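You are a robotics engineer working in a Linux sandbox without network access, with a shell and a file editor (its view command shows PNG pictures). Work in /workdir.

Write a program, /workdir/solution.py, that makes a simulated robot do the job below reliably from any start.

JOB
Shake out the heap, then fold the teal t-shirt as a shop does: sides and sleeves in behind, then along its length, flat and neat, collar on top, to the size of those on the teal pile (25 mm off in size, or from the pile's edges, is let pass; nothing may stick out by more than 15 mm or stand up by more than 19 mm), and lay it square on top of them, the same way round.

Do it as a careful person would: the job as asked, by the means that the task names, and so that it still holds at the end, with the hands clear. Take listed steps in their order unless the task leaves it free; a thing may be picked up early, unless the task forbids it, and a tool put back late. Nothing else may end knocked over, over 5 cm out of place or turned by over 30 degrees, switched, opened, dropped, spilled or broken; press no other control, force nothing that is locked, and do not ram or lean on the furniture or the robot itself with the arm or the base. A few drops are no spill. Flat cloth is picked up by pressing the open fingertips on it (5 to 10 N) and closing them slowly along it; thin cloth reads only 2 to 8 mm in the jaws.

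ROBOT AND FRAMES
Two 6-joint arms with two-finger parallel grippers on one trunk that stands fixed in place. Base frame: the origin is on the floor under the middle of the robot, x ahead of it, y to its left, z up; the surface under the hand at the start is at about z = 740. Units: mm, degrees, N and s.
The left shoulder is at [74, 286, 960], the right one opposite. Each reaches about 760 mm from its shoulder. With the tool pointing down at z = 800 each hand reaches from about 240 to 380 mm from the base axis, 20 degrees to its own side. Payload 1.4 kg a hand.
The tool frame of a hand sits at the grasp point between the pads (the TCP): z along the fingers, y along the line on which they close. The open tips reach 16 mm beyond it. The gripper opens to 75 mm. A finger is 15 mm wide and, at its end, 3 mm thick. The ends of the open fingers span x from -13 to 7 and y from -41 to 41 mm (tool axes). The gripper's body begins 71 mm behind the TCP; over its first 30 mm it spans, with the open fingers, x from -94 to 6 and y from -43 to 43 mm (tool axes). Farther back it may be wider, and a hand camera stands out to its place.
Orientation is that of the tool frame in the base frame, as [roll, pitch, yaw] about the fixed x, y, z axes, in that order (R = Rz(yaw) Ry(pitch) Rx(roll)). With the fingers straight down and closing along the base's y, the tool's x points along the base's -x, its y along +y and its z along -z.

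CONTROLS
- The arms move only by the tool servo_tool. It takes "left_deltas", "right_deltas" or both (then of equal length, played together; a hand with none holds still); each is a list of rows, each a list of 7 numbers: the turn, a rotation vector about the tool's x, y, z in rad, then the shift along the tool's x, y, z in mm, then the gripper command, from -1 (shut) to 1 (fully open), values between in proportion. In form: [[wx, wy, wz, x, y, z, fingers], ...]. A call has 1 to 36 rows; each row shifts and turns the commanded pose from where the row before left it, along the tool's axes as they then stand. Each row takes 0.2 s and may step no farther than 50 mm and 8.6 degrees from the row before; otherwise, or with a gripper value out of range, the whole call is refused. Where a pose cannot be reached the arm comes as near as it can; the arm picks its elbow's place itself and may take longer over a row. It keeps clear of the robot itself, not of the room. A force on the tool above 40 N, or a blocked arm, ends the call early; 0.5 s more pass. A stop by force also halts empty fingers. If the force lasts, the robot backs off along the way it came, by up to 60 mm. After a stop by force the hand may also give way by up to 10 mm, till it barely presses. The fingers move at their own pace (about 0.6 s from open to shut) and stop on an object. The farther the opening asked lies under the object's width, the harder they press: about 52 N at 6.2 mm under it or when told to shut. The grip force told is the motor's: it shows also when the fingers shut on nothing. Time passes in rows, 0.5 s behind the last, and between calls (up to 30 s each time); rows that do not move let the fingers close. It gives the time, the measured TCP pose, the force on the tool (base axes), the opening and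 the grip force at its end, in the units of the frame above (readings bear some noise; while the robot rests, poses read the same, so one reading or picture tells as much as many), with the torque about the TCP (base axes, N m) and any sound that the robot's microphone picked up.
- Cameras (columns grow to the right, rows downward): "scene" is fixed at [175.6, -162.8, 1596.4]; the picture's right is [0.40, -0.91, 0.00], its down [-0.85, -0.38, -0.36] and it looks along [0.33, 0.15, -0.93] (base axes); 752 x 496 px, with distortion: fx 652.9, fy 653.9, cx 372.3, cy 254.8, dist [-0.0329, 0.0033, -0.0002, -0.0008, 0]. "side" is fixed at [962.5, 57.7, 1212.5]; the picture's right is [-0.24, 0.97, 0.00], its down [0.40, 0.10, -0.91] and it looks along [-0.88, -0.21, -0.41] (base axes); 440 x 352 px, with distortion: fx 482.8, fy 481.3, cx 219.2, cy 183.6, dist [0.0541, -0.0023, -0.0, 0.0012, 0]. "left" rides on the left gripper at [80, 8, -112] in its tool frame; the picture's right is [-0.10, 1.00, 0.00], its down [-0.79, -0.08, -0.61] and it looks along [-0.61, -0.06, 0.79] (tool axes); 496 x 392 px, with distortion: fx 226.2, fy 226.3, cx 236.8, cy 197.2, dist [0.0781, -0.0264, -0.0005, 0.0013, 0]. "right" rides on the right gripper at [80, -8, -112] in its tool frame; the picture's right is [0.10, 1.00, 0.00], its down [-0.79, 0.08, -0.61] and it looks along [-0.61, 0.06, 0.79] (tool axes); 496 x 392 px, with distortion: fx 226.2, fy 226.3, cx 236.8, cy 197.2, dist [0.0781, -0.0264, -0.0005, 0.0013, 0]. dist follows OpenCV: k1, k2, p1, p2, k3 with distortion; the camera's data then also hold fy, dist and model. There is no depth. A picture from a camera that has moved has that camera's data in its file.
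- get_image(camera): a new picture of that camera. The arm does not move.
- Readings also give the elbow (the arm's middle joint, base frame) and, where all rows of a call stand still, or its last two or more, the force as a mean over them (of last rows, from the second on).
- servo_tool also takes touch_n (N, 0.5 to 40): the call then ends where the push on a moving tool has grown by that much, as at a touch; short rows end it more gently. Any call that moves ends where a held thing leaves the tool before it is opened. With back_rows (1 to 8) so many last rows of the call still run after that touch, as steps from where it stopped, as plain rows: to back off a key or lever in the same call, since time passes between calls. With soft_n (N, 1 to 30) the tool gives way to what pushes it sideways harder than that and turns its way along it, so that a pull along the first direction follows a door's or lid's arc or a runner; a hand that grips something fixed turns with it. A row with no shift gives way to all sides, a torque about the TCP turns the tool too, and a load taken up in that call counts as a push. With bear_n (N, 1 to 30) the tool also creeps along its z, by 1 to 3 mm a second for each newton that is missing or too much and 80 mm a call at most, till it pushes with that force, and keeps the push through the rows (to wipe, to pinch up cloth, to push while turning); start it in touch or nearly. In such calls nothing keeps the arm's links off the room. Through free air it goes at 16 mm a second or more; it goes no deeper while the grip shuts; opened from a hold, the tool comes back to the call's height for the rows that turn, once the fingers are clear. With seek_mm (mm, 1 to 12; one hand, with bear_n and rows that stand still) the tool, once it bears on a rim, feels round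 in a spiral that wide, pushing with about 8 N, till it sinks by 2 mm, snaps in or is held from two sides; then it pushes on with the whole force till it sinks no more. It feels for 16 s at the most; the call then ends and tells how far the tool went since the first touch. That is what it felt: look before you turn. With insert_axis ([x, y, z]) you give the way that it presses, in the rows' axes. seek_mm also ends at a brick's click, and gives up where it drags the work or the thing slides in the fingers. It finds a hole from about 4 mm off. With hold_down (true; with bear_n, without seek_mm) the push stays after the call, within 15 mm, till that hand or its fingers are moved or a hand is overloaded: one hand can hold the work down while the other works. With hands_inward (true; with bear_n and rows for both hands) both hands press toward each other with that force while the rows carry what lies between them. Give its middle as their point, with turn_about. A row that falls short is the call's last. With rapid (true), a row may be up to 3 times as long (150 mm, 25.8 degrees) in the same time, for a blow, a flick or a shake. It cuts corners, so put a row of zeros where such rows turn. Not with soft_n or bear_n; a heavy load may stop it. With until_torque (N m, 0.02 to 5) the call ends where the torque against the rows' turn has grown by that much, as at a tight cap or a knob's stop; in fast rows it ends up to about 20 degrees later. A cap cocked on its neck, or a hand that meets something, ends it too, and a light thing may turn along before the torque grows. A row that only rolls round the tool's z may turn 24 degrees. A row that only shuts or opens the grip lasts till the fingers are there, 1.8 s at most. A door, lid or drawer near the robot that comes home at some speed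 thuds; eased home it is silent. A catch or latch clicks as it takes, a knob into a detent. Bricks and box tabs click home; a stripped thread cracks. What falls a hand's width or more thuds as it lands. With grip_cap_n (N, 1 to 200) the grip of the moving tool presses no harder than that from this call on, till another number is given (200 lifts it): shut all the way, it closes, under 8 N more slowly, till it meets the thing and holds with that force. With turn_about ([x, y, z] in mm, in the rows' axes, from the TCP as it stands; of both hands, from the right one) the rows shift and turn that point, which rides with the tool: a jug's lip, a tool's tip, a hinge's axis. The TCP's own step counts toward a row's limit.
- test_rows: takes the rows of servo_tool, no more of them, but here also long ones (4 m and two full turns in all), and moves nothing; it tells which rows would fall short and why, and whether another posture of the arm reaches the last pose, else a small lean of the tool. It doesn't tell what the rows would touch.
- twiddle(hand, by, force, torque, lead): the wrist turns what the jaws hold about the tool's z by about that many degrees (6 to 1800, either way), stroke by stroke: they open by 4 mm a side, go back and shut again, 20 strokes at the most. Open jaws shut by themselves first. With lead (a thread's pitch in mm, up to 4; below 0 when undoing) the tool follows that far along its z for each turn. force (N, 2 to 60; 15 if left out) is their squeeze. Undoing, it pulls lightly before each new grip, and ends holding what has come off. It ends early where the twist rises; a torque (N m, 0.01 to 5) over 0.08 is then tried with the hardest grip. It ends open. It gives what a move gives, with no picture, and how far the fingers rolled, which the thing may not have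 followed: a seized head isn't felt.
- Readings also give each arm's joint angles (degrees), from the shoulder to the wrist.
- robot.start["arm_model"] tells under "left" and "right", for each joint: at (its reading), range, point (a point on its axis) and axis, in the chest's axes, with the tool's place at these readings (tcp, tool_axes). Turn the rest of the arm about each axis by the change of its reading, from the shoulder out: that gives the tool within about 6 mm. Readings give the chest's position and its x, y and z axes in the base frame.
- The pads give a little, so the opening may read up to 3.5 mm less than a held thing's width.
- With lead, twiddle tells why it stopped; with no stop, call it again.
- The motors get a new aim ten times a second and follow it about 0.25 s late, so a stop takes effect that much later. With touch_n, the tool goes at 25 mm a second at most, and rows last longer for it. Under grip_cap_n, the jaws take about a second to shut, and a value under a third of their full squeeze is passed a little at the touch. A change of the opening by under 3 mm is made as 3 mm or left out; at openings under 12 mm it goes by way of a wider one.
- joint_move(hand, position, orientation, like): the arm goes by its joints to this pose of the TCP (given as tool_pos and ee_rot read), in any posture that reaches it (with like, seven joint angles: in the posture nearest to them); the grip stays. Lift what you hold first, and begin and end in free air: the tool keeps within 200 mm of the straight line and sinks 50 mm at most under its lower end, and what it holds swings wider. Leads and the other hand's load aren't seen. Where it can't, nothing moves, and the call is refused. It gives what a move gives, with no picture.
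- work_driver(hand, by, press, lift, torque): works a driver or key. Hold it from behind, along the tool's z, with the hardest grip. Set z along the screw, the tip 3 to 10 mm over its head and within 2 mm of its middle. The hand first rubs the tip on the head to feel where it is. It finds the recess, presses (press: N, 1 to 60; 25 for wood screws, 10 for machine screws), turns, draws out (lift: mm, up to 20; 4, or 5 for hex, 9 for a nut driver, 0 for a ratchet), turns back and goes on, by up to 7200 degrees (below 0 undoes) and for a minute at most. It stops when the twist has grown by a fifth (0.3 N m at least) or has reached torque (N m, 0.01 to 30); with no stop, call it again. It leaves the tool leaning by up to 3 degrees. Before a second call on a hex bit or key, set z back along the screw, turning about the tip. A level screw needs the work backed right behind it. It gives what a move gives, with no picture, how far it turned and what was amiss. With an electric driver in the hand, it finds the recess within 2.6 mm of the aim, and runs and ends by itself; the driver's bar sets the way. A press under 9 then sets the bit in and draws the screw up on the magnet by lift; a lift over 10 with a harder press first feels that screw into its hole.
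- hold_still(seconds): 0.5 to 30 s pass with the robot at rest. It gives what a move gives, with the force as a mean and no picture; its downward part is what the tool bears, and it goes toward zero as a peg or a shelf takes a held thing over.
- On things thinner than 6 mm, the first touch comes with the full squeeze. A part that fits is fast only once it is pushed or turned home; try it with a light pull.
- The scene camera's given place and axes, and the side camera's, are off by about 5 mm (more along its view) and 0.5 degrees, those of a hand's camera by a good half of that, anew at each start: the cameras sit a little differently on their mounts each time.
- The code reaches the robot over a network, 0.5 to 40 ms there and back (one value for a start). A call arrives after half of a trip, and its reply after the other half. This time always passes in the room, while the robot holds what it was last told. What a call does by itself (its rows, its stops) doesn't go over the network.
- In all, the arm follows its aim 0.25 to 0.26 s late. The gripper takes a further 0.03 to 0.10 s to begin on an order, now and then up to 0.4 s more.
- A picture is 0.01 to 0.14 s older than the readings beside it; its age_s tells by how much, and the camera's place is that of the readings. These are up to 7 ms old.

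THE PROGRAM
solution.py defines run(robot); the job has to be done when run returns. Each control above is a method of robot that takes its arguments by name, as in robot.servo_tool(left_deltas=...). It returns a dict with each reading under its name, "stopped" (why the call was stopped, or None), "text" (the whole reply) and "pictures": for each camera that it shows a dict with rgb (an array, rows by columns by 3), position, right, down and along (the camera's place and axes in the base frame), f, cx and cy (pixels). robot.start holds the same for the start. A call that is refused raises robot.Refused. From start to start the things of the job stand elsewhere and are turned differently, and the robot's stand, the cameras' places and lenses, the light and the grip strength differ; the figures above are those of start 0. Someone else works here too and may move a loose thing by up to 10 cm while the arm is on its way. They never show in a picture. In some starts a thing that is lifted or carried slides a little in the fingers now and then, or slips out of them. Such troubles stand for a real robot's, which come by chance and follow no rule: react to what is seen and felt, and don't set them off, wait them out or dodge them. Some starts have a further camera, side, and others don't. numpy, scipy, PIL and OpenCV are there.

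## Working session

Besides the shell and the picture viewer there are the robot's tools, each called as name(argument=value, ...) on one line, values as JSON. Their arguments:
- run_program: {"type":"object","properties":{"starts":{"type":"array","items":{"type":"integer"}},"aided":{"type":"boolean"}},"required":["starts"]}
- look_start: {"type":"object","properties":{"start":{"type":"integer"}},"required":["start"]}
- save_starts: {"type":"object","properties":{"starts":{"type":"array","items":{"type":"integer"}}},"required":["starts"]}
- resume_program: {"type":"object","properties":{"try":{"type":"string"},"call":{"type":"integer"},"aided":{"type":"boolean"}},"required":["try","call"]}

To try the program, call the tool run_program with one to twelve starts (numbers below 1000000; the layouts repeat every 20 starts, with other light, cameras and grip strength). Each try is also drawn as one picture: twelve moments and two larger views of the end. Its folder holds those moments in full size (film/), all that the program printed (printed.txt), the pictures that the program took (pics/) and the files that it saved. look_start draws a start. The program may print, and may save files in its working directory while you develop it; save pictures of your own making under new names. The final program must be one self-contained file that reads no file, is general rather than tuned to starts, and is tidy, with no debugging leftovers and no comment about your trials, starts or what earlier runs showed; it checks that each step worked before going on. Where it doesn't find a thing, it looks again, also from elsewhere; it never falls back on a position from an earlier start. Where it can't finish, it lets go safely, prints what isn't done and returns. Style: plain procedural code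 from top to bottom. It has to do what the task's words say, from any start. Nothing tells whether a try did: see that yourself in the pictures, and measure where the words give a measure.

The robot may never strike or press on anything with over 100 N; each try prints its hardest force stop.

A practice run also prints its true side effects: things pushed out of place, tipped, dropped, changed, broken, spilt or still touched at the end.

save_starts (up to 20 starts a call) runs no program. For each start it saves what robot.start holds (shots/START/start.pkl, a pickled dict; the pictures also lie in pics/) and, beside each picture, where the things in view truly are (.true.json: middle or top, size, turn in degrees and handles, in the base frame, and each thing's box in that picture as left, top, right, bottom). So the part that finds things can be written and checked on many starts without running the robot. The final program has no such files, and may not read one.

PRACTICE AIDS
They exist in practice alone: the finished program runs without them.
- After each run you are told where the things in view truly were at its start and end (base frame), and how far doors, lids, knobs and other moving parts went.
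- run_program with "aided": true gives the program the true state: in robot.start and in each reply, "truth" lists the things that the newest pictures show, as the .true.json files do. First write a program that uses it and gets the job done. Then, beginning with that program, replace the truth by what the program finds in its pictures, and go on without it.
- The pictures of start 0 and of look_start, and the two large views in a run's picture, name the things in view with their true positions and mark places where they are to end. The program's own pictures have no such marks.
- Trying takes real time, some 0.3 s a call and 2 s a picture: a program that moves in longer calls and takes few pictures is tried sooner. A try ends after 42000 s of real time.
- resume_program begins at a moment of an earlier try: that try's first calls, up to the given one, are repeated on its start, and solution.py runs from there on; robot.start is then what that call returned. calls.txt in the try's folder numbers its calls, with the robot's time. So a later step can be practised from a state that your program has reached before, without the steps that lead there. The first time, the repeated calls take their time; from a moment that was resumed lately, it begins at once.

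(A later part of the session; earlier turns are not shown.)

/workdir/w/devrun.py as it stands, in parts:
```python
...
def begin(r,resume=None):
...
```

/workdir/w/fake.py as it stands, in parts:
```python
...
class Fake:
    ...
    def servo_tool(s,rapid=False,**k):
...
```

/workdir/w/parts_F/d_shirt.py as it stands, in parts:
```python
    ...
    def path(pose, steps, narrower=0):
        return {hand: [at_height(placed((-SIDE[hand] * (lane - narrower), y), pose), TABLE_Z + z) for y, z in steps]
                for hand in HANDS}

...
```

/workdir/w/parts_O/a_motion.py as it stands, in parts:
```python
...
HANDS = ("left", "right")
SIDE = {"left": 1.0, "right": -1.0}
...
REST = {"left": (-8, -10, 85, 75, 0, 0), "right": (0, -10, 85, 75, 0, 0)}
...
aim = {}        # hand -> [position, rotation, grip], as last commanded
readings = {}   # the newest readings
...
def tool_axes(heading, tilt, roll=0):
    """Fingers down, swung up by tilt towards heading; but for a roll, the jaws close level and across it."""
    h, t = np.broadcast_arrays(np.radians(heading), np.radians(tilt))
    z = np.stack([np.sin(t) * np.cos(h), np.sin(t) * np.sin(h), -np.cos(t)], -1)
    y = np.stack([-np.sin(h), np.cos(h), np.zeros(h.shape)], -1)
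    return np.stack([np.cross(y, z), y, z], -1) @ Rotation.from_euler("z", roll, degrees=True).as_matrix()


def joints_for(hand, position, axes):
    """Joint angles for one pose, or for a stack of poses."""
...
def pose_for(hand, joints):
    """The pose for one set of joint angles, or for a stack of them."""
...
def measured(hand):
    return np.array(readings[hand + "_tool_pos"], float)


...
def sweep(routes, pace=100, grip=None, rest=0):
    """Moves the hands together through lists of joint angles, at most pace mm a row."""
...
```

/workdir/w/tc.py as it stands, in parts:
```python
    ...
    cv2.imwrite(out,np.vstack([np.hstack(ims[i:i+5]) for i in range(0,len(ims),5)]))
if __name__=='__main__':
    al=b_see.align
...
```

```bash
cd /workdir; cat > solution.py <<'E'
import sys; sys.path.insert(0,'/workdir/w')
import devrun
from d_shirt import *
import traceback
def show(tag):
    print(tag,{h:(measured(h)-aim[h][0], np.degrees(Rotation.from_matrix(Rotation.from_euler('xyz',readings[h+'_ee_rot'],degrees=True).as_matrix()@aim[h][1].T).as_rotvec())) for h in HANDS})
def tour(tag):
    for x,y,z in ((600,300,900),(400,200,880),(700,300,1100),(400,300,1400)):
        sweep({h:[joints_for(h,np.array([x,y*SIDE[h],z*1.]),tool_axes(0,30 if z<1000 else 70))] for h in HANDS}); show(tag)
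    sweep({h:[REST[h]] for h in HANDS}); show(tag+' rest')
def sync(R):
    for h in HANDS:
        p,A=pose_for(h,REST[h]); aim[h][:2]=p,A
        r=R.joint_move(hand=h,position=p.tolist(),orientation=Rotation.from_matrix(A).as_euler('xyz',degrees=True).tolist()); readings.update(r); print(r['text'][:300])
    show('sync')
def run(r):
    try:
        R=devrun.begin(r); print({k:r.start[k] for k in r.start if 'pos' in k or 'rot' in k}); show('begin'); tour('a'); sync(R); tour('b')
        for far in (12,40):
            h='left'; q=np.array([0,75,14.5,0,0,0.]); sweep({h:[q]}); show('stretched')
            aim[h][0]=aim[h][0]+far*aim[h][1][:,2]
            rr=R.servo_tool(left_deltas=[[0,0,0,0,0,far,-1]]); readings.update(rr); print(rr['text'][:400]); show('beyond')
            sweep({h:[REST[h]]}); show('back')
        sync(R); tour('c')
    except Exception: traceback.print_exc(file=sys.stdout)
E
```

```text
(no output)
```

run_program(starts=[0,3], aided=true)

```text
start 0: the program ran to its end; ended at 35 s after 26 calls; force stops 0; side effects: none; picture: runs/082_start0/film.png
truly, at the start (base frame, mm): teal t-shirt middle [497.0, -159.0, 784.0], its own corners (two of the hem, then the upper outer ends) [[482.0, -252.0, 744.0], [482.0, -144.0, 742.0], [599.0, -268.0, 752.0], [422.0, -211.0, 741.0]], the middle of its top edge [556.0, -61.0, 745.0], 12% lying open; folded teal t-shirt middle [355.0, -511.0, 777.0], turned -103.0 degrees; folded teal t-shirt middle [360.0, -518.0, 758.0], turned -105.0 degrees; shirt board middle [362.0, -517.0, 744.0], turned -104.0 degrees
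truly, at the end (base frame, mm): teal t-shirt middle [497.0, -159.0, 784.0], its own corners (two of the hem, then the upper outer ends) [[482.0, -252.0, 744.0], [482.0, -144.0, 742.0], [599.0, -268.0, 752.0], [422.0, -211.0, 741.0]], the middle of its top edge [556.0, -61.0, 745.0], 12% lying open; smoked cupboard door middle [98.0, 506.0, 1228.0], turned to 0.0 degrees (shut 0.0, open 110.0); folded teal t-shirt middle [355.0, -511.0, 777.0], turned -103.0 degrees; folded teal t-shirt middle [360.0, -518.0, 758.0], turned -105.0 degrees; shirt board middle [362.0, -517.0, 744.0], turned -104.0 degrees
truly, parts that move: smoked cupboard door turns from 0 (shut) to 110 (open) degrees: 0 at the start, 0 to 0 on the way, 0 at the end

start 3: the program ran to its end; ended at 35 s after 26 calls; force stops 0; side effects: none; picture: runs/082_start3/film.png
truly, at the start (base frame, mm): teal t-shirt middle [503.0, -74.0, 784.0], its own corners (two of the hem, then the upper outer ends) [[500.0, 20.0, 744.0], [521.0, -86.0, 742.0], [382.0, 13.0, 752.0], [566.0, -8.0, 741.0]], the middle of its top edge [465.0, -182.0, 745.0], 12% lying open; folded teal t-shirt middle [392.0, -472.0, 777.0], turned -86.0 degrees; folded teal t-shirt middle [398.0, -477.0, 758.0], turned -89.0 degrees; shirt board middle [400.0, -475.0, 744.0], turned -88.0 degrees; smoked cupboard door middle [-67.0, 484.0, 1228.0], turned to 0.0 degrees (shut 0.0, open 110.0)
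truly, at the end (base frame, mm): teal t-shirt middle [503.0, -74.0, 784.0], its own corners (two of the hem, then the upper outer ends) [[500.0, 20.0, 744.0], [521.0, -86.0, 742.0], [382.0, 13.0, 752.0], [566.0, -8.0, 741.0]], the middle of its top edge [465.0, -182.0, 745.0], 12% lying open; folded teal t-shirt middle [392.0, -472.0, 777.0], turned -86.0 degrees; folded teal t-shirt middle [398.0, -477.0, 758.0], turned -89.0 degrees; shirt board middle [400.0, -475.0, 744.0], turned -88.0 degrees
truly, parts that move: smoked cupboard door turns from 0 (shut) to 110 (open) degrees: 0 at the start, 0 to 0 on the way, 0 at the end
```

```bash
cd /workdir; grep -v "^#" runs/082_start0/log.txt | cut -c1-330; echo; grep  "^[abc] \|^sync\|^begin\|^{" runs/082_start3/log.txt | cut -c1-250
```

```text
{'left_tool_pos': [270.8, 36.6, 996.2], 'left_ee_rot': [180.0, 0.4, 179.8], 'right_tool_pos': [321.7, -226.2, 995.7], 'right_ee_rot': [179.6, -0.1, -180.0], 'chest position': [-0.2, 0.1, 960.1]}
begin {'left': (array([-1.3,  0.1,  2.9]), array([ 0. , -0.4,  0.1])), 'right': (array([ 0.8, -0.7, -2.8]), array([-0. ,  0.6,  0. ]))}
a {'left': (array([-0.1,  3.7, -7.9]), array([0. , 0.9, 0. ])), 'right': (array([-2.1, -1.4, -6.7]), array([-0.1,  1.1,  0.1]))}
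a {'left': (array([ 3. ,  0.2, -3.5]), array([ 0.2,  0.9, -0.3])), 'right': (array([ 0.9, -0.4,  3.1]), array([0.1, 0.8, 0.5]))}
a {'left': (array([-2.5, -2.4,  4.6]), array([ 0.1, -0.2,  0.2])), 'right': (array([-4.7,  2.1,  1.4]), array([ 0.2,  0.1, -0.4]))}
a {'left': (array([-4.1, -0.3,  6.4]), array([-0. , -1.4,  0.2])), 'right': (array([-2.5, -3.5,  5.5]), array([ 0.2, -1.4, -0.3]))}
a rest {'left': (array([2.3, 3. , 2.9]), array([-0.1,  0.1,  0.4])), 'right': (array([ 0.4, -1.7,  0.7]), array([ 0.1, -0.1, -0.3]))}
time_s: 9.0
left_tool_pos: [334.8, 262.0, 1110.8]
left_ee_rot: [-179.9, 29.5, 171.8]
left_contact_force: [0.6, -0.1, 0.9]
left_moment: [0.01, 0.07, -0.02]
left_grip_width: 0.0
left_grip_force: 35.9
left_joint angles: [7.8, -9.6, 0.0, 84.6, 75.5, 89.7, -0.4]
left_elbow: [36.0, 303.0, 1220.0]
right_to
time_s: 9.8
left_tool_pos: [334.8, 262.0, 1110.9]
left_ee_rot: [-179.9, 29.5, 171.8]
left_contact_force: [1.1, 0.3, 1.0]
left_moment: [0.0, 0.04, 0.0]
left_grip_width: 0.0
left_grip_force: 36.3
left_joint angles: [7.7, -9.6, 0.0, 84.5, 75.5, 89.7, -0.4]
left_elbow: [36.0, 303.0, 1220.0]
right_tool_p
sync {'left': (array([ 0.5,  0.5, -0.3]), array([-0. ,  0.5, -0.2])), 'right': (array([-0.2, -0.7,  0.6]), array([-0. , -0.1, -0.1]))}
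b {'left': (array([ -3.5,  -2.6, -11.2]), array([ 0.1,  0.8, -0.6])), 'right': (array([ -4.5,  -0.5, -11.4]), array([ 0.1,  0.8, -0.1]))}
b {'left': (array([ 0.2, -2.6, -5.2]), array([-0.1,  0.8, -0.3])), 'right': (array([ 0.5, -0.9, -0.8]), array([0.1, 0.3, 0.4]))}
b {'left': (array([-3. , -3.2, -1.4]), array([-0.2,  0.2,  0.2])), 'right': (array([2.2, 1.4, 3.4]), array([ 0.1,  0.2, -0.1]))}
b {'left': (array([-5.1, -1.9,  1.4]), array([-0.3, -1. ,  0.3])), 'right': (array([2.7, 2.6, 3.2]), array([ 0.1, -1. ,  0.1]))}
b rest {'left': (array([ 1.1, -0.5, -3.9]), array([-0. , -0.1,  0.1])), 'right': (array([3.9, 2.1, 0.9]), array([-0. ,  0.3,  0.1]))}
stretched {'left': (array([-1.3, -2.5,  0. ]), array([0. , 0.6, 0. ])), 'right': (array([3.7, 2.3, 0.9]), array([-0. ,  0.3,  0.2]))}
   !! left hand out of reach, approached as far as the arm can: row 1 (row 1: the arm is stretched; short by 13.0 mm and 0.0 degrees)
time_s: 19.5
left_tool_pos: [819.0, 297.7, 1051.6]
left_ee_rot: [10.8, 89.7, 10.7]
left_contact_force: [-1.1, 0.0, 0.3]
left_moment: [-0.01, -0.05, 0.0]
left_grip_width: 0.0
left_grip_force: 35.5
left_joint angles: [0.2, 73.6, 0.0, 16.5, -0.4, 90.1, -0.1]
left_elbow: [333.0, 299.0, 1035.0]
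left hand out of reach, approached as far as the arm can: row 1 (row 1: the arm is stretched; short by 13.0 m
beyond {'left': (array([-13.1,  -2.3,   3.3]), array([ 0.1,  0.2, -0.1])), 'right': (array([3.7, 2.3, 0.9]), array([-0. ,  0.3,  0.2]))}
back {'left': (array([-17.4,   2.1,   3.3]), array([-0.1, -0.4,  0. ])), 'right': (array([3.7, 2.3, 0.9]), array([-0. ,  0.3,  0.2]))}
stretched {'left': (array([-14.3,  -4.6,   1.4]), array([ 0.1,  0.7, -0.1])), 'right': (array([3.7, 2.3, 0.9]), array([-0. ,  0.3,  0.2]))}
   !! left hand out of reach, approached as far as the arm can: row 1 (row 1: the arm is stretched; short by 28.0 mm and 0.0 degrees)
time_s: 24.2
left_tool_pos: [818.8, 296.0, 1058.5]
left_ee_rot: [4.1, 88.7, 4.1]
left_contact_force: [-1.1, 0.1, 1.4]
left_moment: [0.04, -0.06, 0.04]
left_grip_width: 0.0
left_grip_force: 36.6
left_joint angles: [0.4, 73.1, 0.0, 16.8, -1.3, 90.3, -0.1]
left_elbow: [333.2, 298.0, 1037.0]
left hand out of reach, approached as far as the arm can: row 1 (row 1: the arm is stretched; short by 28.0 mm 
beyond {'left': (array([-41.3,  -4. ,  10. ]), array([ 0.1, -0.8,  0. ])), 'right': (array([3.7, 2.3, 0.9]), array([-0. ,  0.3,  0.2]))}
back {'left': (array([-38.9,   0.2,   4.7]), array([-0.2, -0.7, -0.3])), 'right': (array([3.7, 2.4, 0.9]), array([-0. ,  0.3,  0.2]))}
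time_s: 27.3
left_tool_pos: [330.7, 261.7, 1108.7]
left_ee_rot: [179.9, 29.6, 172.1]
left_contact_force: [-1.1, 0.3, -1.6]
left_moment: [0.01, 0.06, 0.05]
left_grip_width: 0.0
left_grip_force: 35.9
left_joint angles: [8.2, -10.7, 0.0, 86.1, 75.0, 90.3, 0.3]
left_elbow: [31.0, 303.9, 1219.0]
right_to
time_s: 28.0
left_tool_pos: [330.7, 261.7, 1108.6]
left_ee_rot: [179.9, 29.6, 172.1]
left_contact_force: [-0.7, 0.0, -1.0]
left_moment: [-0.03, 0.04, 0.02]
left_grip_width: 0.0
left_grip_force: 35.8
left_joint angles: [8.2, -10.7, 0.0, 86.1, 75.0, 90.3, 0.3]
left_elbow: [31.0, 303.9, 1219.0]
right_t
sync {'left': (array([-3.6,  0.2, -2.6]), array([0.1, 0.4, 0.1])), 'right': (array([-0.3,  1. , -1.2]), array([-0.1,  0.4,  0.2]))}
c {'left': (array([-3.3,  0.5, -4.5]), array([0.1, 0.9, 0.2])), 'right': (array([-4.8, -0.2, -4.7]), array([-0.2,  0.7,  0.1]))}
c {'left': (array([-0.4,  2.7, -1. ]), array([ 0. ,  0.8, -0.3])), 'right': (array([-0.3,  0.1, -3.2]), array([0.1, 0.9, 0.4]))}
c {'left': (array([-6.8,  2.8,  4. ]), array([-0.1, -0. ,  0.3])), 'right': (array([-0.3, -2.3,  6.4]), array([-0.1, -0.2, -0.6]))}
c {'left': (array([-3.5, -1. ,  2.4]), array([-0.1, -1.2,  0. ])), 'right': (array([ 0.3, -2.2,  2. ]), array([-0. , -0.6, -0.3]))}
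c rest {'left': (array([4.3, 2. , 2.4]), array([-0. , -0.1,  0.3])), 'right': (array([-0.4, -0.2, -0.8]), array([-0.2,  0.4,  0.1]))}

{'left_tool_pos': [262.5, 293.9, 994.8], 'left_ee_rot': [179.5, 0.0, 179.5], 'right_tool_pos': [396.2, -302.6, 884.2], 'right_ee_rot': [-179.7, -0.1, 180.0], 'chest position': [-0.0, 0.2, 960.1]}
begin {'left': (array([3.1, 3.9, 1.4]), array([-0. ,  0.5,  0.3])), 'right': (array([ 3.1, -1.9,  4.1]), array([-0.3, -0.7, -0.3]))}
a {'left': (array([-0.2,  1.6, -2.8]), array([ 0.1,  0.4, -0.2])), 'right': (array([-4.4, -3.6, -5.6]), array([-0.2,  1.1, -0.1]))}
a {'left': (array([-0.5,  1.7, -4.2]), array([ 0. ,  0.9, -0.4])), 'right': (array([-0.5, -0.4, -2.9]), array([-0.2,  0.6,  0.6]))}
a {'left': (array([-3. , -0.5,  3.2]), array([-0.2, -0.4,  0.2])), 'right': (array([-3.5, -1.3,  2.3]), array([ 0. ,  0.1, -0.2]))}
a {'left': (array([-4. ,  3.9,  1.7]), array([-0.2, -1.1,  0.1])), 'right': (array([ 5. , -2.5, -1.6]), array([-0. , -0.3, -0.3]))}
a rest {'left': (array([-1. ,  1.1, -2.8]), array([-0. ,  0.5, -0. ])), 'right': (array([3.3, 1.8, 0.8]), array([-0.2,  0.1,  0.1]))}
sync {'left': (array([-0.8,  0.9, -2.1]), array([-0. ,  0.4, -0.1])), 'right': (array([ 1.3,  0.5, -0.6]), array([-0.2,  0.3,  0. ]))}
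b {'left': (array([-4.6, -0.1, -5.8]), array([0.1, 0.7, 0. ])), 'right': (array([-6.2,  0.4, -8.8]), array([-0.3,  1. ,  0.1]))}
b {'left': (array([ 0.8,  1.2, -5.4]), array([ 0. ,  0.9, -0.4])), 'right': (array([-0.4, -1.1, -2.4]), array([-0.2,  0.7,  0.2]))}
b {'left': (array([0.6, 0.8, 4.1]), array([ 0. , -0.4,  0.5])), 'right': (array([-2.6, -0.8,  2.9]), array([ 0.3, -0.1, -0.3]))}
b {'left': (array([-3.5, -0.4,  6.9]), array([ 0. , -1.5,  0.2])), 'right': (array([-0.9,  0. ,  4.7]), array([ 0.4, -1.2, -0.2]))}
b rest {'left': (array([-0.1,  1.5,  3.3]), array([-0. , -0.3,  0.1])), 'right': (array([-0.9, -2.1,  1.3]), array([ 0.1, -0. , -0. ]))}
sync {'left': (array([-3.2,  0.3, -1.4]), array([0.3, 0.3, 0. ])), 'right': (array([-0.9, -0.7,  1.5]), array([ 0.1, -0. ,  0.1]))}
c {'left': (array([-1.9,  0.6, -5.6]), array([0.3, 0.6, 0. ])), 'right': (array([-3.8, -2.8, -5.5]), array([0.1, 1.3, 0. ]))}
c {'left': (array([ 0.3,  2.9, -4.4]), array([-0.2,  0.9, -0.3])), 'right': (array([-0. ,  0.2, -2. ]), array([0.1, 0.8, 0.3]))}
c {'left': (array([-1.6,  1.2,  1.8]), array([-0. , -0.1,  0.3])), 'right': (array([-5. , -1.8,  1.6]), array([ 0.3, -0.2, -0.3]))}
c {'left': (array([-1.9,  1.3,  4.8]), array([-0.1, -1.2,  0.1])), 'right': (array([-3.4, -3.7,  4.5]), array([ 0.2, -1.2, -0.3]))}
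c rest {'left': (array([-2.3,  1.2,  2.2]), array([-0. , -0. ,  0.2])), 'right': (array([-1.2, -3.3, -0.4]), array([ 0.2,  0.2, -0. ]))}
```

```bash
cd /workdir; for r in 077_start130 080_start156 080_start148 081_start159 078_start133 079_start144 078_start144 079_start133 075_start86; do [ -f runs/$r/log.txt ] && { echo == $r; grep -m1 -B2 -A16 "^shoulders" runs/$r/log.txt | cut -c1-170; grep -m1 "^corner" runs/$r/log.txt; }; done
```

```text
== 077_start130
#87 13r 124.4s 1  |l 438,246,1432 e6,-13,-9 F-1,-3,-2 w2.9 |r 450,-132,1411 e7,12,-11 F2,5,4 w3.6
#88 16r 125.2s 1  |l 438,254,1431 e6,-18,-10 F2,-4,4 w2.9 |r 450,-136,1409 e7,20,-13 F1,4,1 w3.6
shoulders 386.5916442444669
#89 45r 127.4s 8R  |l 441,254,1431 e9,-17,-10 F0,-2,-2 w2.9 |r 451,-137,1406 e9,19,-17 F2,4,-1 w3.6
    T [[468, 274, 831], [386, -73, 831], [568, -126, 1239], [450, 297, 1283]] neck [430, 15, 1405] open 0.13 top 1437.0
lay 290 660 386.5916442444669
lay 820 220 386.5916442444669
#91 37r 129.3s 5  |l 271,245,1408 e1,-10,-3 F-0,-3,3 w2.9 |r 288,-132,1391 e4,12,-3 F0,2,2 w3.6
    T [[306, 257, 808], [276, -135, 796], [339, -150, 1199], [289, 291, 1263]] neck [264, 12, 1384] open 0.11 top 1419.0
#92 54r 132.2s 11R  |l 801,243,976 e-1,-16,3 F-8,-1,-0 w2.7 |r 807,-136,952 e-6,13,-3 F-9,-1,1 w3.6
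    T [[365, 302, 742], [344, -158, 742], [861, -132, 759], [787, 285, 825]] neck [783, 14, 948] open 0.62 top 980.0
#93 37r 133.9s 5  |l 760,97,849 e-0,0,7 F1,-0,-0 w2.7 |r 769,-244,875 e-2,3,-14 F6,1,-2 w3.6
    T [[395, 313, 745], [344, -158, 742], [867, -137, 741], [804, 175, 763]] neck [746, -117, 829] open 0.59 top 897.0
#94 22r 134.8s 1  |l 760,97,849 e-0,0,7 F-1,0,-0 w41.6
#95 19r 135.9s 3  |l 763,97,948 e2,1,-4 F6,-3,-0 w41.6
    T [[399, 313, 746], [344, -158, 742], [867, -137, 741], [804, 168, 766]] neck [743, -127, 819] open 0.59 top 897.0
#97 40r 138.5s 10R  |l 134,-31,1020 e-2,-3,1 F0,-3,2 w0.0
    T [[399, 313, 746], [344, -158, 742], [867, -137, 741], [804, 168, 766]] neck [743, -127, 819] open 0.59 top 897.0
#99 23r 139.8s 4R  |l 334,-39,1031 e0,1,4 F-2,4,-2 w0.0
corner [ 356.5 -157.5] [353.9 -83.2] -133.29582212223346
== 080_start156
#86 8r 123.3s 1  |l 434,254,1437 e5,-9,-9 F-0,-2,-2 w3.4 |r 419,-130,1446 e4,12,-7 F0,3,1 w3.2
#87 7r 124.2s 1  |l 436,263,1437 e6,-15,-9 F1,-3,3 w3.4 |r 421,-137,1442 e6,19,-12 F2,4,4 w3.2
shoulders 402.2091715086639
#88 19r 126.4s 8R  |l 442,259,1432 e13,-19,-14 F-0,-3,-2 w3.4 |r 422,-139,1444 e7,18,-10 F-1,1,-2 w3.2
    T [[477, 238, 834], [484, -77, 822], [567, -134, 1262], [456, 324, 1296]] neck [443, 22, 1394] open 0.16 top 1439.0
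lay 290 660 402.2091715086639
lay 820 220 402.2091715086639
#90 14r 128.0s 5  |l 271,254,1410 e3,-8,-4 F0,-1,2 w3.4 |r 254,-125,1410 e0,16,-7 F0,3,2 w3.2
    T [[315, 268, 812], [243, -99, 796], [311, -177, 1219], [251, 290, 1274]] neck [266, 23, 1375] open 0.1 top 1419.0
#91 26r 130.8s 11R  |l 798,258,969 e-2,-11,-8 F-7,0,0 w3.4 |r 787,-132,990 e-3,14,1 F-0,1,0 w3.2
    T [[398, 300, 741], [378, -105, 746], [765, -165, 741], [772, 308, 824]] neck [784, 25, 905] open 0.63 top 957.0
#92 16r 132.3s 5  |l 759,84,852 e-0,-15,6 F-8,2,2 w3.4 |r 755,-313,902 e-3,16,-19 F8,1,-1 w3.2
    T [[485, 286, 741], [375, -100, 746], [737, -224, 741], [795, 136, 773]] neck [758, -154, 831] open 0.59 top 882.0
#93 9r 133.2s 1  |l 761,93,855 e2,-6,9 F-2,1,1 w41.6
#94 12r 134.5s 3  |l 760,97,948 e1,-3,-8 F-2,-0,-0 w41.6
    T [[499, 280, 741], [375, -100, 746], [731, -237, 741], [801, 108, 773]] neck [742, -194, 803] open 0.59 top 882.0
#95 23r 137.0s 10R  |l 336,260,1114 e2,-1,2 F1,-1,1 w41.6
    T [[499, 280, 741], [375, -100, 746], [731, -237, 741], [801, 108, 773]] neck [742, -194, 803] open 0.59 top 882.0
#97 14r 138.5s 5R  |l 161,-31,1031 e-3,1,1 F0,2,-0 w0.0
corner [ 361.6 -125. ] [344.4 -41.9] -141.10458575433196
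== 080_start148
#85 7r 118.4s 1  |l 452,261,1419 e5,-7,-11 F-1,-2,-2 w3.3 |r 444,-135,1425 e7,9,-9 F2,3,4 w3.0
#86 5r 119.1s 1  |l 450,272,1422 e4,-13,-9 F1,-4,2 w3.3 |r 445,-145,1422 e7,16,-12 F1,4,1 w3.0
shoulders 411.48108180015754
#87 22r 121.5s 8R  |l 455,277,1420 e9,-9,-10 F1,-3,1 w3.3 |r 443,-145,1419 e5,16,-14 F-3,1,-6 w3.0
    T [[570, 244, 834], [537, -104, 837], [517, -182, 1266], [415, 330, 1289]] neck [435, 53, 1412] open 0.16 top 1440.0
lay 290 660 411.48108180015754
lay 820 220 411.48108180015754
#89 13r 123.1s 5  |l 288,266,1402 e5,-7,-2 F-0,-1,2 w3.3 |r 278,-141,1398 e3,12,-4 F-0,1,-1 w3.0
    T [[327, 291, 807], [259, -116, 794], [281, -188, 1236], [241, 297, 1268]] neck [266, 49, 1388] open 0.11 top 1420.0
#90 26r 126.0s 11R  |l 808,264,957 e-1,-14,-0 F-8,-0,-1 w3.3 |r 802,-147,958 e-3,13,-5 F-5,-0,-0 w3.0
    T [[381, 317, 743], [357, -108, 742], [845, -182, 786], [774, 319, 818]] neck [790, 46, 947] open 0.64 top 976.0
#91 17r 127.8s 5  |l 768,93,842 e0,-14,12 F1,-1,0 w3.3 |r 761,-321,877 e-5,16,-20 F2,1,-1 w3.0
    T [[438, 317, 742], [350, -103, 742], [861, -224, 748], [762, 163, 757]] neck [752, -128, 850] open 0.61 top 890.0
#92 9r 128.7s 1  |l 768,101,841 e1,-6,12 F1,-1,0 w41.2
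#93 18r 130.2s 3  |l 769,104,934 e-0,-3,-5 F7,-3,-1 w41.2
    T [[449, 316, 742], [350, -102, 742], [862, -232, 748], [770, 137, 755]] neck [720, -171, 804] open 0.61 top 890.0
#94 27r 132.7s 10R  |l 337,261,1113 e3,-1,2 F2,0,1 w41.2
    T [[449, 316, 742], [350, -102, 742], [862, -232, 748], [770, 137, 755]] neck [720, -171, 804] open 0.61 top 890.0
#96 16r 134.2s 5R  |l 158,-16,1024 e-0,-2,6 F-0,2,-1 w0.0
corner [ 347.9 -131.2] [336.2 -51.2] -145.74054090007877
== 081_start159
#110 12r 156.3s 1  |l 443,253,1425 e7,-10,-8 F2,-2,2 w2.9 |r 425,-138,1429 e4,10,-13 F-1,1,-1 w3.8
#111 9r 157.1s 1  |l 443,262,1425 e7,-17,-9 F-1,-2,-2 w2.9 |r 426,-146,1430 e4,16,-12 F1,2,1 w3.8
shoulders 403.95189598302153
#112 24r 159.2s 8R  |l 449,263,1419 e13,-15,-14 F-2,-2,-4 w2.9 |r 428,-146,1432 e7,16,-10 F1,2,1 w3.8
    T [[477, 260, 826], [423, -147, 836], [550, -149, 1279], [434, 338, 1298]] neck [424, 32, 1398] open 0.16 top 1439.0
lay 290 660 403.95189598302153
lay 820 220 403.95189598302153
#114 19r 160.9s 5  |l 279,256,1401 e3,-11,-2 F2,0,-4 w2.9 |r 265,-142,1402 e1,9,-4 F0,1,2 w3.8
    T [[276, 285, 809], [229, -146, 810], [321, -151, 1229], [262, 310, 1273]] neck [255, 32, 1378] open 0.12 top 1415.0
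#115 29r 163.8s 11R  |l 805,261,967 e-2,-11,0 F-9,-0,-1 w2.9 |r 794,-138,966 e-4,10,-13 F-7,-1,-1 w3.8
    T [[374, 314, 742], [370, -113, 742], [851, -160, 768], [769, 320, 843]] neck [779, 31, 928] open 0.63 top 974.0
#116 18r 165.3s 5  |l 767,91,846 e-2,-11,10 F-6,2,1 w2.9 |r 760,-318,891 e-1,12,-20 F2,1,-0 w3.8
    T [[476, 320, 756], [364, -104, 742], [857, -252, 744], [795, 168, 764]] neck [747, -144, 841] open 0.62 top 890.0
#117 20r 167.1s 1  |l 766,83,847 e-2,-19,11 F-1,1,-0 w40.9
   !! left hand out of reach, approached as far as the arm can: row 1 (row 1: the arm is stretched; short by 0.0 mm and 3.0 degrees)
#118 13r 168.2s 3  |l 768,100,927 e1,17,-18 F6,-2,-0 w40.9
    T [[490, 317, 756], [362, -103, 742], [857, -255, 744], [796, 142, 764]] neck [728, -181, 793] open 0.62 top 889.0
#119 26r 170.8s 10R  |l 329,274,1102 e-6,13,-9 F0,-1,0 w40.9
    T [[490, 317, 756], [362, -103, 742], [857, -255, 744], [796, 142, 764]] neck [728, -181, 793] open 0.62 top 889.0
corner [ 348.6 -117. ] [351.5 -47.2] -141.97594799151076
== 079_start144
#86 7r 122.3s 1  |l 441,205,1428 e4,-8,-8 F1,-1,1 w2.3 |r 445,-181,1419 e6,10,-9 F-1,2,-0 w3.8
#87 7r 123.1s 1  |l 442,215,1425 e5,-14,-10 F2,-3,4 w2.3 |r 447,-192,1421 e8,15,-7 F1,5,3 w3.8
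shoulders 410.2588362093701
#88 27r 125.3s 8R  |l 447,214,1424 e9,-14,-12 F-0,-2,-0 w2.3 |r 450,-193,1413 e11,14,-15 F-0,2,-2 w3.8
    T [[456, 230, 821], [426, -179, 823], [585, -200, 1285], [454, 268, 1289]] neck [438, -24, 1401] open 0.18 top 1435.0
lay 290 660 410.2588362093701
lay 820 220 410.2588362093701
#90 18r 127.0s 5  |l 278,206,1405 e2,-11,-0 F2,0,-5 w2.3 |r 281,-190,1401 e4,10,-3 F0,1,-1 w3.8
    T [[270, 247, 803], [239, -197, 802], [351, -189, 1234], [272, 251, 1269]] neck [264, -24, 1382] open 0.11 top 1419.0
#91 39r 129.9s 11R  |l 801,208,965 e-4,-16,0 F-9,0,1 w2.3 |r 803,-192,962 e-3,13,3 F-6,0,1 w3.8
    T [[368, 258, 757], [425, -198, 751], [882, -187, 791], [776, 256, 829]] neck [791, -26, 947] open 0.63 top 979.0
#92 21r 131.5s 5R  |l 769,54,841 e2,-1,5 F-6,2,1 w2.3 |r 764,-326,877 e-2,6,-16 F6,-0,-1 w3.8
    T [[411, 262, 751], [418, -199, 752], [864, -246, 749], [830, 119, 758]] neck [750, -176, 828] open 0.59 top 889.0
#93 12r 132.4s 1  |l 769,53,841 e2,-2,5 F-3,1,2 w41.2
#94 18r 133.7s 3  |l 769,53,933 e1,-1,-13 F7,-3,-2 w41.2
    T [[419, 262, 751], [417, -199, 752], [863, -247, 749], [831, 102, 764]] neck [741, -199, 797] open 0.59 top 890.0
#95 35r 136.2s 10R  |l 335,258,1116 e0,-3,4 F2,-2,2 w41.2
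    T [[419, 262, 751], [417, -199, 752], [863, -247, 749], [831, 102, 764]] neck [741, -199, 797] open 0.59 top 889.0
#97 21r 138.0s 6R  |l 121,-67,1009 e-2,2,2 F0,2,-3 w0.0
corner [ 393.2 -214.3] [ 386.7 -117.5] -195.12941810468504
== 079_start133
#131 7r 175.9s 1  |l 445,251,1424 e-1,-9,-8 F2,-2,4 w2.6 |r 427,-138,1423 e-3,10,-8 F2,2,3 w3.8
#132 6r 176.7s 1  |l 447,262,1426 e2,-13,-6 F1,-3,3 w2.6 |r 428,-147,1420 e-1,16,-11 F2,3,3 w3.8
shoulders 406.94829162938805
#133 20r 178.8s 8R  |l 455,259,1415 e9,-16,-16 F1,-2,-0 w2.6 |r 430,-150,1418 e0,14,-13 F0,1,-1 w3.8
    T [[487, 203, 828], [454, -134, 822], [533, -141, 1271], [460, 295, 1271]] neck [423, 31, 1401] open 0.16 top 1436.0
lay 290 660 406.94829162938805
lay 820 220 406.94829162938805
#135 14r 180.6s 5  |l 281,253,1407 e-2,-11,-0 F1,-1,1 w2.6 |r 270,-144,1395 e-2,11,-3 F1,1,0 w3.8
    T [[285, 289, 813], [252, -134, 802], [322, -140, 1230], [283, 284, 1258]] neck [258, 29, 1381] open 0.12 top 1416.0
#136 24r 183.5s 11R  |l 804,256,966 e-5,-12,6 F-4,-1,0 w2.6 |r 797,-146,967 e-7,8,-0 F-0,1,-1 w3.8
    T [[403, 291, 758], [380, -118, 742], [847, -129, 794], [765, 282, 826]] neck [784, 33, 949] open 0.61 top 980.0
#137 14r 185.1s 5R  |l 764,86,841 e-5,-13,10 F-3,0,1 w2.6 |r 758,-320,880 e-9,12,-20 F4,2,-0 w3.5
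    T [[451, 302, 753], [369, -113, 742], [836, -244, 766], [821, 140, 763]] neck [746, -142, 845] open 0.6 top 888.0
#138 12r 186.2s 1  |l 764,92,840 e-4,-6,10 F0,-0,-0 w41.6
#139 11r 187.4s 3  |l 762,95,938 e-7,-3,-2 F2,-1,-1 w41.6
    T [[466, 300, 753], [368, -113, 742], [833, -251, 766], [825, 108, 763]] neck [730, -191, 796] open 0.6 top 888.0
#140 24r 189.9s 10R  |l 331,257,1110 e-3,-4,-1 F-0,-1,-1 w41.6
    T [[466, 300, 753], [368, -113, 742], [833, -251, 766], [825, 108, 763]] neck [730, -191, 796] open 0.6 top 888.0
#142 13r 191.2s 5R  |l 142,-13,1016 e8,2,7 F3,3,-1 w0.0
corner [ 350.1 -136.2] [349.6 -49.6] -143.47414581469403
== 075_start86
#86 8r 119.7s 1  |l 432,256,1433 e4,-12,-10 F-0,-2,-1 w2.8 |r 440,-133,1418 e4,14,-11 F2,4,4 w3.8
#87 12r 120.8s 1  |l 431,264,1432 e3,-16,-11 F-0,-4,-3 w2.8 |r 439,-139,1421 e3,19,-8 F1,4,0 w4.2
shoulders 398.8909482713802
#88 25r 123.0s 8R  |l 441,265,1426 e13,-15,-17 F0,-4,-2 w2.8 |r 438,-137,1417 e2,22,-13 F1,3,-2 w4.2
    T [[431, 292, 844], [431, -112, 837], [523, -164, 1316], [444, 267, 1271]] neck [420, 65, 1410] open 0.18 top 1446.0
lay 290 660 398.8909482713802
lay 820 280 398.8909482713802
#90 18r 124.7s 5  |l 274,243,1403 e5,-16,-6 F2,-2,-0 w2.8 |r 276,-133,1398 e2,12,-2 F1,2,-0 w3.8
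    T [[255, 319, 819], [290, -112, 813], [327, -155, 1283], [258, 240, 1259]] neck [254, 64, 1395] open 0.1 top 1433.0
#91 29r 127.6s 11R  |l 797,257,1032 e-3,-13,-4 F-8,-1,-1 w2.4 |r 801,-138,1019 e-4,14,-2 F-8,-0,-0 w3.8
    T [[408, 302, 742], [423, -149, 742], [853, -156, 899], [765, 234, 858]] neck [777, 56, 1000] open 0.59 top 1032.0
#93 19r 129.4s 6  |l 724,74,900 e-1,-6,13 F-0,0,1 w2.4 |r 742,-305,929 e-4,9,-16 F6,1,-2 w3.8
    T [[478, 304, 742], [418, -147, 742], [813, -325, 803], [735, 85, 751]] neck [715, -116, 878] open 0.51 top 936.0
#94 12r 130.5s 1  |l 723,74,897 e-2,-5,10 F-0,-0,1 w41.6
#95 10r 131.5s 2  |l 727,75,971 e1,-4,14 F-3,1,-0 w41.6
    T [[494, 300, 742], [414, -147, 742], [812, -317, 802], [734, 61, 748]] neck [699, -180, 791] open 0.51 top 937.0
#96 26r 134.0s 10R  |l 129,-68,1008 e1,-1,-2 F-0,-2,1 w0.0
    T [[494, 300, 742], [414, -147, 742], [812, -319, 802], [734, 61, 748]] neck [699, -180, 792] open 0.51 top 937.0
#98 14r 135.4s 4R  |l 330,-77,1026 e2,3,5 F-2,5,-2 w0.0
corner [ 410.4 -161.2]
```

```bash
cd /workdir/w; cat > chain.py <<'E'
import numpy as np
def sim(way,L,swings,drag=2.4,mu=.5,rest=.8,lin=0.3):
    """way: rows of (x,z); returns final chains for several residual swings (offset, speed)"""
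    n=int(round(L/23)); l=L/n/1000; dt=.002; way=np.array(way,float)/1000
    s=np.arange(n+1)/n; K=len(swings); sw=np.array(swings,float)/1000
    P=np.zeros((K,n+1,2)); P[...,0]=way[0,0]+sw[:,:1]*s**1.5; P[...,1]=way[0,1]-s*L/1000; P[...,1]=P[...,1].clip(0)
    V=np.zeros_like(P); V[...,0]=sw[:,1:]*s**1.5
    h=way[0].copy(); h2=h.copy(); T=np.arange(len(way))*.2
    for t in np.arange(0,T[-1]+rest,dt):
        g=np.array([np.interp(t-.05,T,way[:,k]) for k in (0,1)]); h+=(g-h)*dt/.1; h2+=(h-h2)*dt/.1
        tan=np.gradient(P,axis=1); tan/=np.linalg.norm(tan,axis=-1,keepdims=True)+1e-9; nor=tan[...,::-1]*(1,-1)
        vn=(V*nor).sum(-1,keepdims=True); V-=dt*(drag*abs(vn)+lin)*vn*nor; V[...,1]-=9.81*dt
        c=P[:,2:]-2*P[:,1:-1]+P[:,:-2]; k=9.81*.012**3/l**4; V[:,1:-1]+=2*k*c*dt; V[:,2:]-=k*c*dt; V[:,:-2]-=k*c*dt
        Q=P+V*dt; N=np.zeros(P.shape[:2])
        for it in range(14):
            Q[:,0]=h2
            for o in (0,1):
                a,b=Q[:,o:n:2],Q[:,o+1::2]; d=b-a; m=np.linalg.norm(d,axis=-1,keepdims=True); e=d*(1-l/m)/2*1.5; a+=e; b-=e
            pen=(-Q[...,1]).clip(0); N+=pen; Q[...,1]+=pen
        dx=Q[...,0]-P[...,0]; Q[...,0]-=np.clip(dx,-mu*N,mu*N); Q[:,0]=h2
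        V=(Q-P)/dt; P=Q
    return P*1000
SW=[(0,0),(40,0),(-40,0),(0,200),(0,-200),(60,200),(-60,-200)]
def rep(tag,way,Ls):
    for L in Ls:
        P=sim(way,L,SW); near=P[...,0].min(1); idx=P[...,0].argmin(1); n=P.shape[1]-1
        back=np.diff(P[...,0],axis=1).clip(0).sum(1)
        print(f'{tag:10s} L{L} near',near.round().astype(int),'tuck',((n-idx)*L/n).round().astype(int),'pleats',back.round().astype(int))
def line(pts,pace):
    pts=np.array(pts,float); out=[pts[0]]
    for a,b in zip(pts,pts[1:]): out+=list(np.linspace(a,b,max(1,int(np.ceil(np.linalg.norm(b-a)/pace)))+1)[1:])
    return out
SH=np.array((0,0,0,0.17,0.34,0.51,0.66,0.78,0.87,0.93,0.97,1))
def old(a,b): return np.array(a)+np.outer(SH,np.subtract(b,a))
if __name__=='__main__':
    rep('old hem',old((290,660),(815,220)),(600,630))
    rep('new hem',line([(290,640),(380,640),(560,500),(800,260)],50),(600,630))
    rep('new hem2',line([(290,640),(380,640),(560,500),(800,260)],80),(600,630))
    rep('old tent',old((290,540),(795,45)),(385,510))
    rep('old chest',old((290,490),(725,75)),(400,470))
E
time python3 chain.py
```

```text
old hem    L600 near [347 326 350 347 374 325 350] tuck [23  0 23 23  0  0 23] pleats [23  0 23 23 23  0 23]
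old hem    L630 near [339 294 341 341 342 318 365] tuck [47  0 47 47  0 23 70] pleats [23  0 47 47 23 23 47]
new hem    L600 near [436 442 441 422 454 440 467] tuck [0 0 0 0 0 0 0] pleats [ 1  0  1  0 23  1 23]
new hem    L630 near [377 385 378 365 393 383 398] tuck [0 0 0 0 0 0 0] pleats [0 0 0 0 0 0 0]
new hem2   L600 near [406 415 408 402 415 419 429] tuck [0 0 0 0 0 0 0] pleats [0 0 0 0 0 0 0]
new hem2   L630 near [353 363 356 349 363 366 371] tuck [0 0 0 0 0 0 0] pleats [0 0 0 0 0 0 0]
old tent   L385 near [422 424 422 428 422 433 422] tuck [0 0 0 0 0 0 0] pleats [0 0 0 0 0 0 0]
old tent   L510 near [342 341 341 318 306 295 318] tuck [ 0  0 46 23  0  0 23] pleats [23 23 46 23  0  0 23]
old chest  L400 near [351 356 351 354 351 361 352] tuck [0 0 0 0 0 0 0] pleats [0 0 0 0 0 0 0]
old chest  L470 near [302 279 327 302 326 278 326] tuck [24  0 47 24  0  0 47] pleats [24  0 47 24 24  0 47]
real	0m8.311s
user	0m8.205s
sys	0m0.034s
```

```bash
cd /workdir/w; cat > /tmp/c2.py <<'E'
import sys; sys.path.insert(0,'/workdir/w')
from chain import *
def lag(a,b,k,sh=SH):
    x=np.r_[sh,[1]*int(np.ceil(k))]; z=np.interp(np.arange(len(x))-k,np.arange(len(x)),x)
    return np.array(a)+np.c_[x,z]*np.subtract(b,a)
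S2=np.array((0,0,0,.12,.24,.36,.48,.6,.72,.83,.92,.97,1))
for nm,sh in (('f',SH),('s',S2)):
  for k in (.5,1,1.5):
    for z0 in (520,540): rep(f'tent{nm} {k} {z0}',lag((290,z0),(795,45),k,sh),(385,510))
    rep(f'chest{nm} {k}',lag((290,490),(725,75),k,sh),(420,470))
    rep(f'hem{nm} {k}',lag((290,650),(810,240),k,sh),(630,))
E
time python3 /tmp/c2.py; cd ..; for r in 077_start130 080_start156 079_start144; do grep -m1 -A9 "^side" runs/$r/log.txt | cut -c1-170; done
```

```text
tentf 0.5 520 L385 near [456 458 458 463 450 467 454] tuck [0 0 0 0 0 0 0] pleats [ 3  3  3  8  0 12  1]
tentf 0.5 520 L510 near [320 296 342 320 343 296 366] tuck [23  0 46 23  0  0 70] pleats [23  0 46 23 23  0 46]
tentf 0.5 540 L385 near [470 476 471 476 464 483 466] tuck [0 0 0 0 0 0 0] pleats [15 22 15 22  8 22 10]
tentf 0.5 540 L510 near [319 296 320 295 343 302 341] tuck [23  0 23  0  0  0 46] pleats [23  0 23  0 23  0 46]
chestf 0.5 L420 near [363 369 361 369 360 376 354] tuck [0 0 0 0 0 0 0] pleats [0 0 0 0 0 1 0]
chestf 0.5 L470 near [333 294 310 293 329 301 327] tuck [ 0  0 24  0  0  0 47] pleats [23  0 24  0 23  0 47]
hemf 0.5   L630 near [354 325 345 351 322 333 367] tuck [23  0 23 23  0  0 47] pleats [23  0 23 23  0  0 23]
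tentf 1 520 L385 near [508 517 507 514 499 524 501] tuck [0 0 0 0 0 0 0] pleats [31 36 30 36 24 45 25]
tentf 1 520 L510 near [322 331 340 330 336 341 338] tuck [ 0  0 23  0 23  0 23] pleats [ 0  5 23  5 23 10 23]
tentf 1 540 L385 near [527 532 520 535 513 542 520] tuck [0 0 0 0 0 0 0] pleats [45 30 45 45 35 45 45]
tentf 1 540 L510 near [348 353 343 349 346 356 336] tuck [0 0 0 0 0 0 0] pleats [16 21 11 18 14 23  7]
chestf 1   L420 near [410 417 405 414 405 422 401] tuck [0 0 0 0 0 0 0] pleats [23 25 27 24 27 26 23]
chestf 1   L470 near [338 344 334 340 332 348 325] tuck [0 0 0 0 0 0 0] pleats [11 17  8 14  6 20  2]
hemf 1     L630 near [362 372 357 374 353 379 373] tuck [ 0  0  0  0  0  0 23] pleats [ 0  0  0  0  0  0 23]
tentf 1.5 520 L385 near [564 565 560 571 555 575 556] tuck [0 0 0 0 0 0 0] pleats [63 64 60 69 55 68 55]
tentf 1.5 520 L510 near [374 380 369 380 373 387 361] tuck [0 0 0 0 0 0 0] pleats [26 30 23 30 31 33 23]
tentf 1.5 540 L385 near [585 583 579 591 570 594 569] tuck [0 0 0 0 0 0 0] pleats [68 68 68 62 56 71 67]
tentf 1.5 540 L510 near [392 399 387 398 388 405 380] tuck [0 0 0 0 0 0 0] pleats [25 46 33 44 42 46 30]
chestf 1.5 L420 near [453 466 452 460 447 472 444] tuck [0 0 0 0 0 0 0] pleats [52 47 26 47 47 50 44]
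chestf 1.5 L470 near [376 382 372 384 370 391 365] tuck [0 0 0 0 0 0 0] pleats [27 33 25 47 23 41 23]
hemf 1.5   L630 near [410 416 405 417 404 424 398] tuck [0 0 0 0 0 0 0] pleats [3 5 2 3 2 9 0]
tents 0.5 520 L385 near [469 479 467 482 460 493 461] tuck [0 0 0 0 0 0 0] pleats [14 22 12 23  5 23  5]
tents 0.5 520 L510 near [341 296 343 318 305 297 342] tuck [ 0  0 46 23  0  0 46] pleats [23  0 46 23  0  0 46]
tents 0.5 540 L385 near [492 497 492 503 482 512 479] tuck [0 0 0 0 0 0 0] pleats [23 23 23 26 22 34 22]
tents 0.5 540 L510 near [297 301 318 296 320 311 320] tuck [ 0  0 23  0 23  0 23] pleats [ 0  0 23  0 23  0 23]
chests 0.5 L420 near [369 380 362 374 367 386 355] tuck [0 0 0 0 0 0 0] pleats [ 0  5  0  2  0 10  0]
chests 0.5 L470 near [279 295 304 287 328 305 309] tuck [ 0  0 24  0  0  0 24] pleats [ 0  0 24  0 23  0 24]
hems 0.5   L630 near [314 310 331 331 312 318 357] tuck [ 0  0 23 23  0  0 47] pleats [ 0  0 23 23  0  0 47]
tents 1 520 L385 near [514 514 514 523 501 527 504] tuck [0 0 0 0 0 0 0] pleats [36 36 36 44 32 45 28]
tents 1 520 L510 near [305 316 322 315 320 327 321] tuck [ 0  0 23  0 23  0 23] pleats [ 0  0 23  0 23  3 23]
tents 1 540 L385 near [532 532 536 544 522 543 523] tuck [ 0  0  0  0  0 91  0] pleats [52 25 45 47 45 46 23]
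tents 1 540 L510 near [334 343 327 337 341 347 336] tuck [0 0 0 0 0 0 0] pleats [ 7 11  3  7 10 15  7]
chests 1   L420 near [403 418 398 411 399 425 391] tuck [0 0 0 0 0 0 0] pleats [25 24 22 32 22 26 15]
chests 1   L470 near [325 333 319 328 333 338 317] tuck [0 0 0 0 0 0 0] pleats [ 1  7  0  3  7 11  0]
hems 1     L630 near [341 351 332 350 334 357 343] tuck [ 0  0  0  0  0  0 23] pleats [ 0  0  0  0  0  0 23]
tents 1.5 520 L385 near [551 544 555 559 540 552 550] tuck [0 0 0 0 0 0 0] pleats [50 46 48 37 45 51 50]
tents 1.5 520 L510 near [345 352 340 351 343 362 332] tuck [0 0 0 0 0 0 0] pleats [13 21  9 20 11 29  6]
tents 1.5 540 L385 near [566 560 575 577 562 566 570] tuck [ 0 91  0 91  0  0  0] pleats [65 59 73 73 65 67 69]
tents 1.5 540 L510 near [370 378 363 375 370 384 357] tuck [0 0 0 0 0 0 0] pleats [23 29 23 27 23 31 25]
chests 1.5 L420 near [444 455 437 453 433 470 429] tuck [0 0 0 0 0 0 0] pleats [45 47 38 50 35 48 31]
chests 1.5 L470 near [355 363 350 360 354 371 342] tuck [0 0 0 0 0 0 0] pleats [26 23 23 23 26 24 16]
hems 1.5   L630 near [375 384 370 384 371 393 361] tuck [0 0 0 0 0 0 0] pleats [0 0 0 0 0 0 0]
side 597.2483493690587
#109 24r 156.4s 8R  |l 446,264,1321 e10,-21,-16 F0,-4,-3 w3.6 |r 436,-333,1314 e-2,13,-9 F-0,2,-1 w3.6
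    T [[426, 269, 938], [451, 264, 1234], [384, -245, 1139], [380, -243, 844]] neck [446, -379, 1190] open 0.12 top 1319.0
lay 290 540 597.2483493690587
lay 795 45 597.2483493690587
#111 16r 158.0s 5  |l 278,257,1295 e3,-14,-1 F0,-1,-0 w3.6 |r 280,-326,1287 e-1,6,2 F-0,2,1 w3.6
    T [[297, 272, 906], [292, 264, 1210], [206, -252, 1113], [289, -263, 798]] neck [284, -374, 1163] open 0.11 top 1294.0
#112 34r 161.1s 11R  |l 781,257,805 e2,-17,5 F0,-1,-1 w3.6 |r 785,-329,793 e-1,10,3 F0,1,0 w3.4
    T [[448, 278, 742], [743, 266, 749], [618, -255, 755], [386, -238, 741]] neck [701, -375, 742] open 0.72 top 798.0
#114 10r 162.1s 1  |l 782,269,804 e2,-6,4 F3,0,-0 w41.6 |r 785,-336,792 e-1,3,3 F-2,0,-0 w41.4
side 599.6080459633837
#108 25r 156.0s 8R  |l 446,268,1330 e11,-20,-11 F-1,-3,-4 w4.0 |r 424,-336,1352 e-4,12,1 F1,4,-1 w3.2
    T [[507, 268, 946], [475, 262, 1254], [371, -241, 1167], [601, -266, 889]] neck [463, -372, 1192] open 0.24 top 1330.0
lay 290 540 599.6080459633837
lay 795 45 599.6080459633837
#110 16r 157.6s 5  |l 275,259,1293 e2,-12,-5 F1,-1,1 w4.0 |r 257,-338,1303 e-3,9,1 F0,3,2 w3.2
    T [[284, 277, 910], [298, 261, 1221], [206, -243, 1119], [260, -230, 790]] neck [290, -367, 1148] open 0.12 top 1289.0
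#111 36r 160.6s 11R  |l 777,264,807 e-1,-15,3 F-3,-1,0 w4.0 |r 775,-328,821 e1,7,7 F-8,3,2 w3.1
    T [[454, 301, 742], [757, 266, 751], [610, -239, 765], [331, -199, 742]] neck [669, -363, 745] open 0.72 top 796.0
#113 8r 161.6s 1  |l 778,275,808 e-1,-5,4 F0,0,0 w40.9 |r 775,-329,821 e1,6,8 F-3,0,0 w41.0
side 560.8909299304602
#107 31r 151.8s 8R  |l 447,193,1320 e7,-24,-9 F0,-3,-4 w4.3 |r 445,-371,1317 e1,9,-8 F-1,3,-4 w3.5
    T [[540, 259, 968], [468, 182, 1241], [389, -274, 1181], [633, -262, 904]] neck [465, -392, 1170] open 0.26 top 1328.0
lay 290 540 560.8909299304602
lay 795 45 560.8909299304602
#109 18r 153.5s 5  |l 280,188,1284 e3,-16,-4 F1,-2,-1 w4.3 |r 279,-365,1285 e-2,5,1 F2,2,1 w3.5
    T [[248, 256, 930], [295, 176, 1207], [216, -266, 1156], [259, -253, 782]] neck [296, -391, 1141] open 0.13 top 1296.0
#110 33r 156.4s 11R  |l 783,197,796 e0,-15,3 F-7,0,2 w4.3 |r 782,-357,790 e-1,10,1 F-8,2,1 w3.5
    T [[484, 287, 742], [756, 185, 750], [667, -238, 767], [366, -220, 741]] neck [674, -384, 742] open 0.71 top 800.0
#112 11r 157.5s 1  |l 784,210,798 e2,-2,5 F-2,-0,0 w41.2 |r 784,-361,792 e1,6,4 F-1,1,0 w41.5
real	0m36.937s
user	0m35.920s
sys	0m0.013s
```

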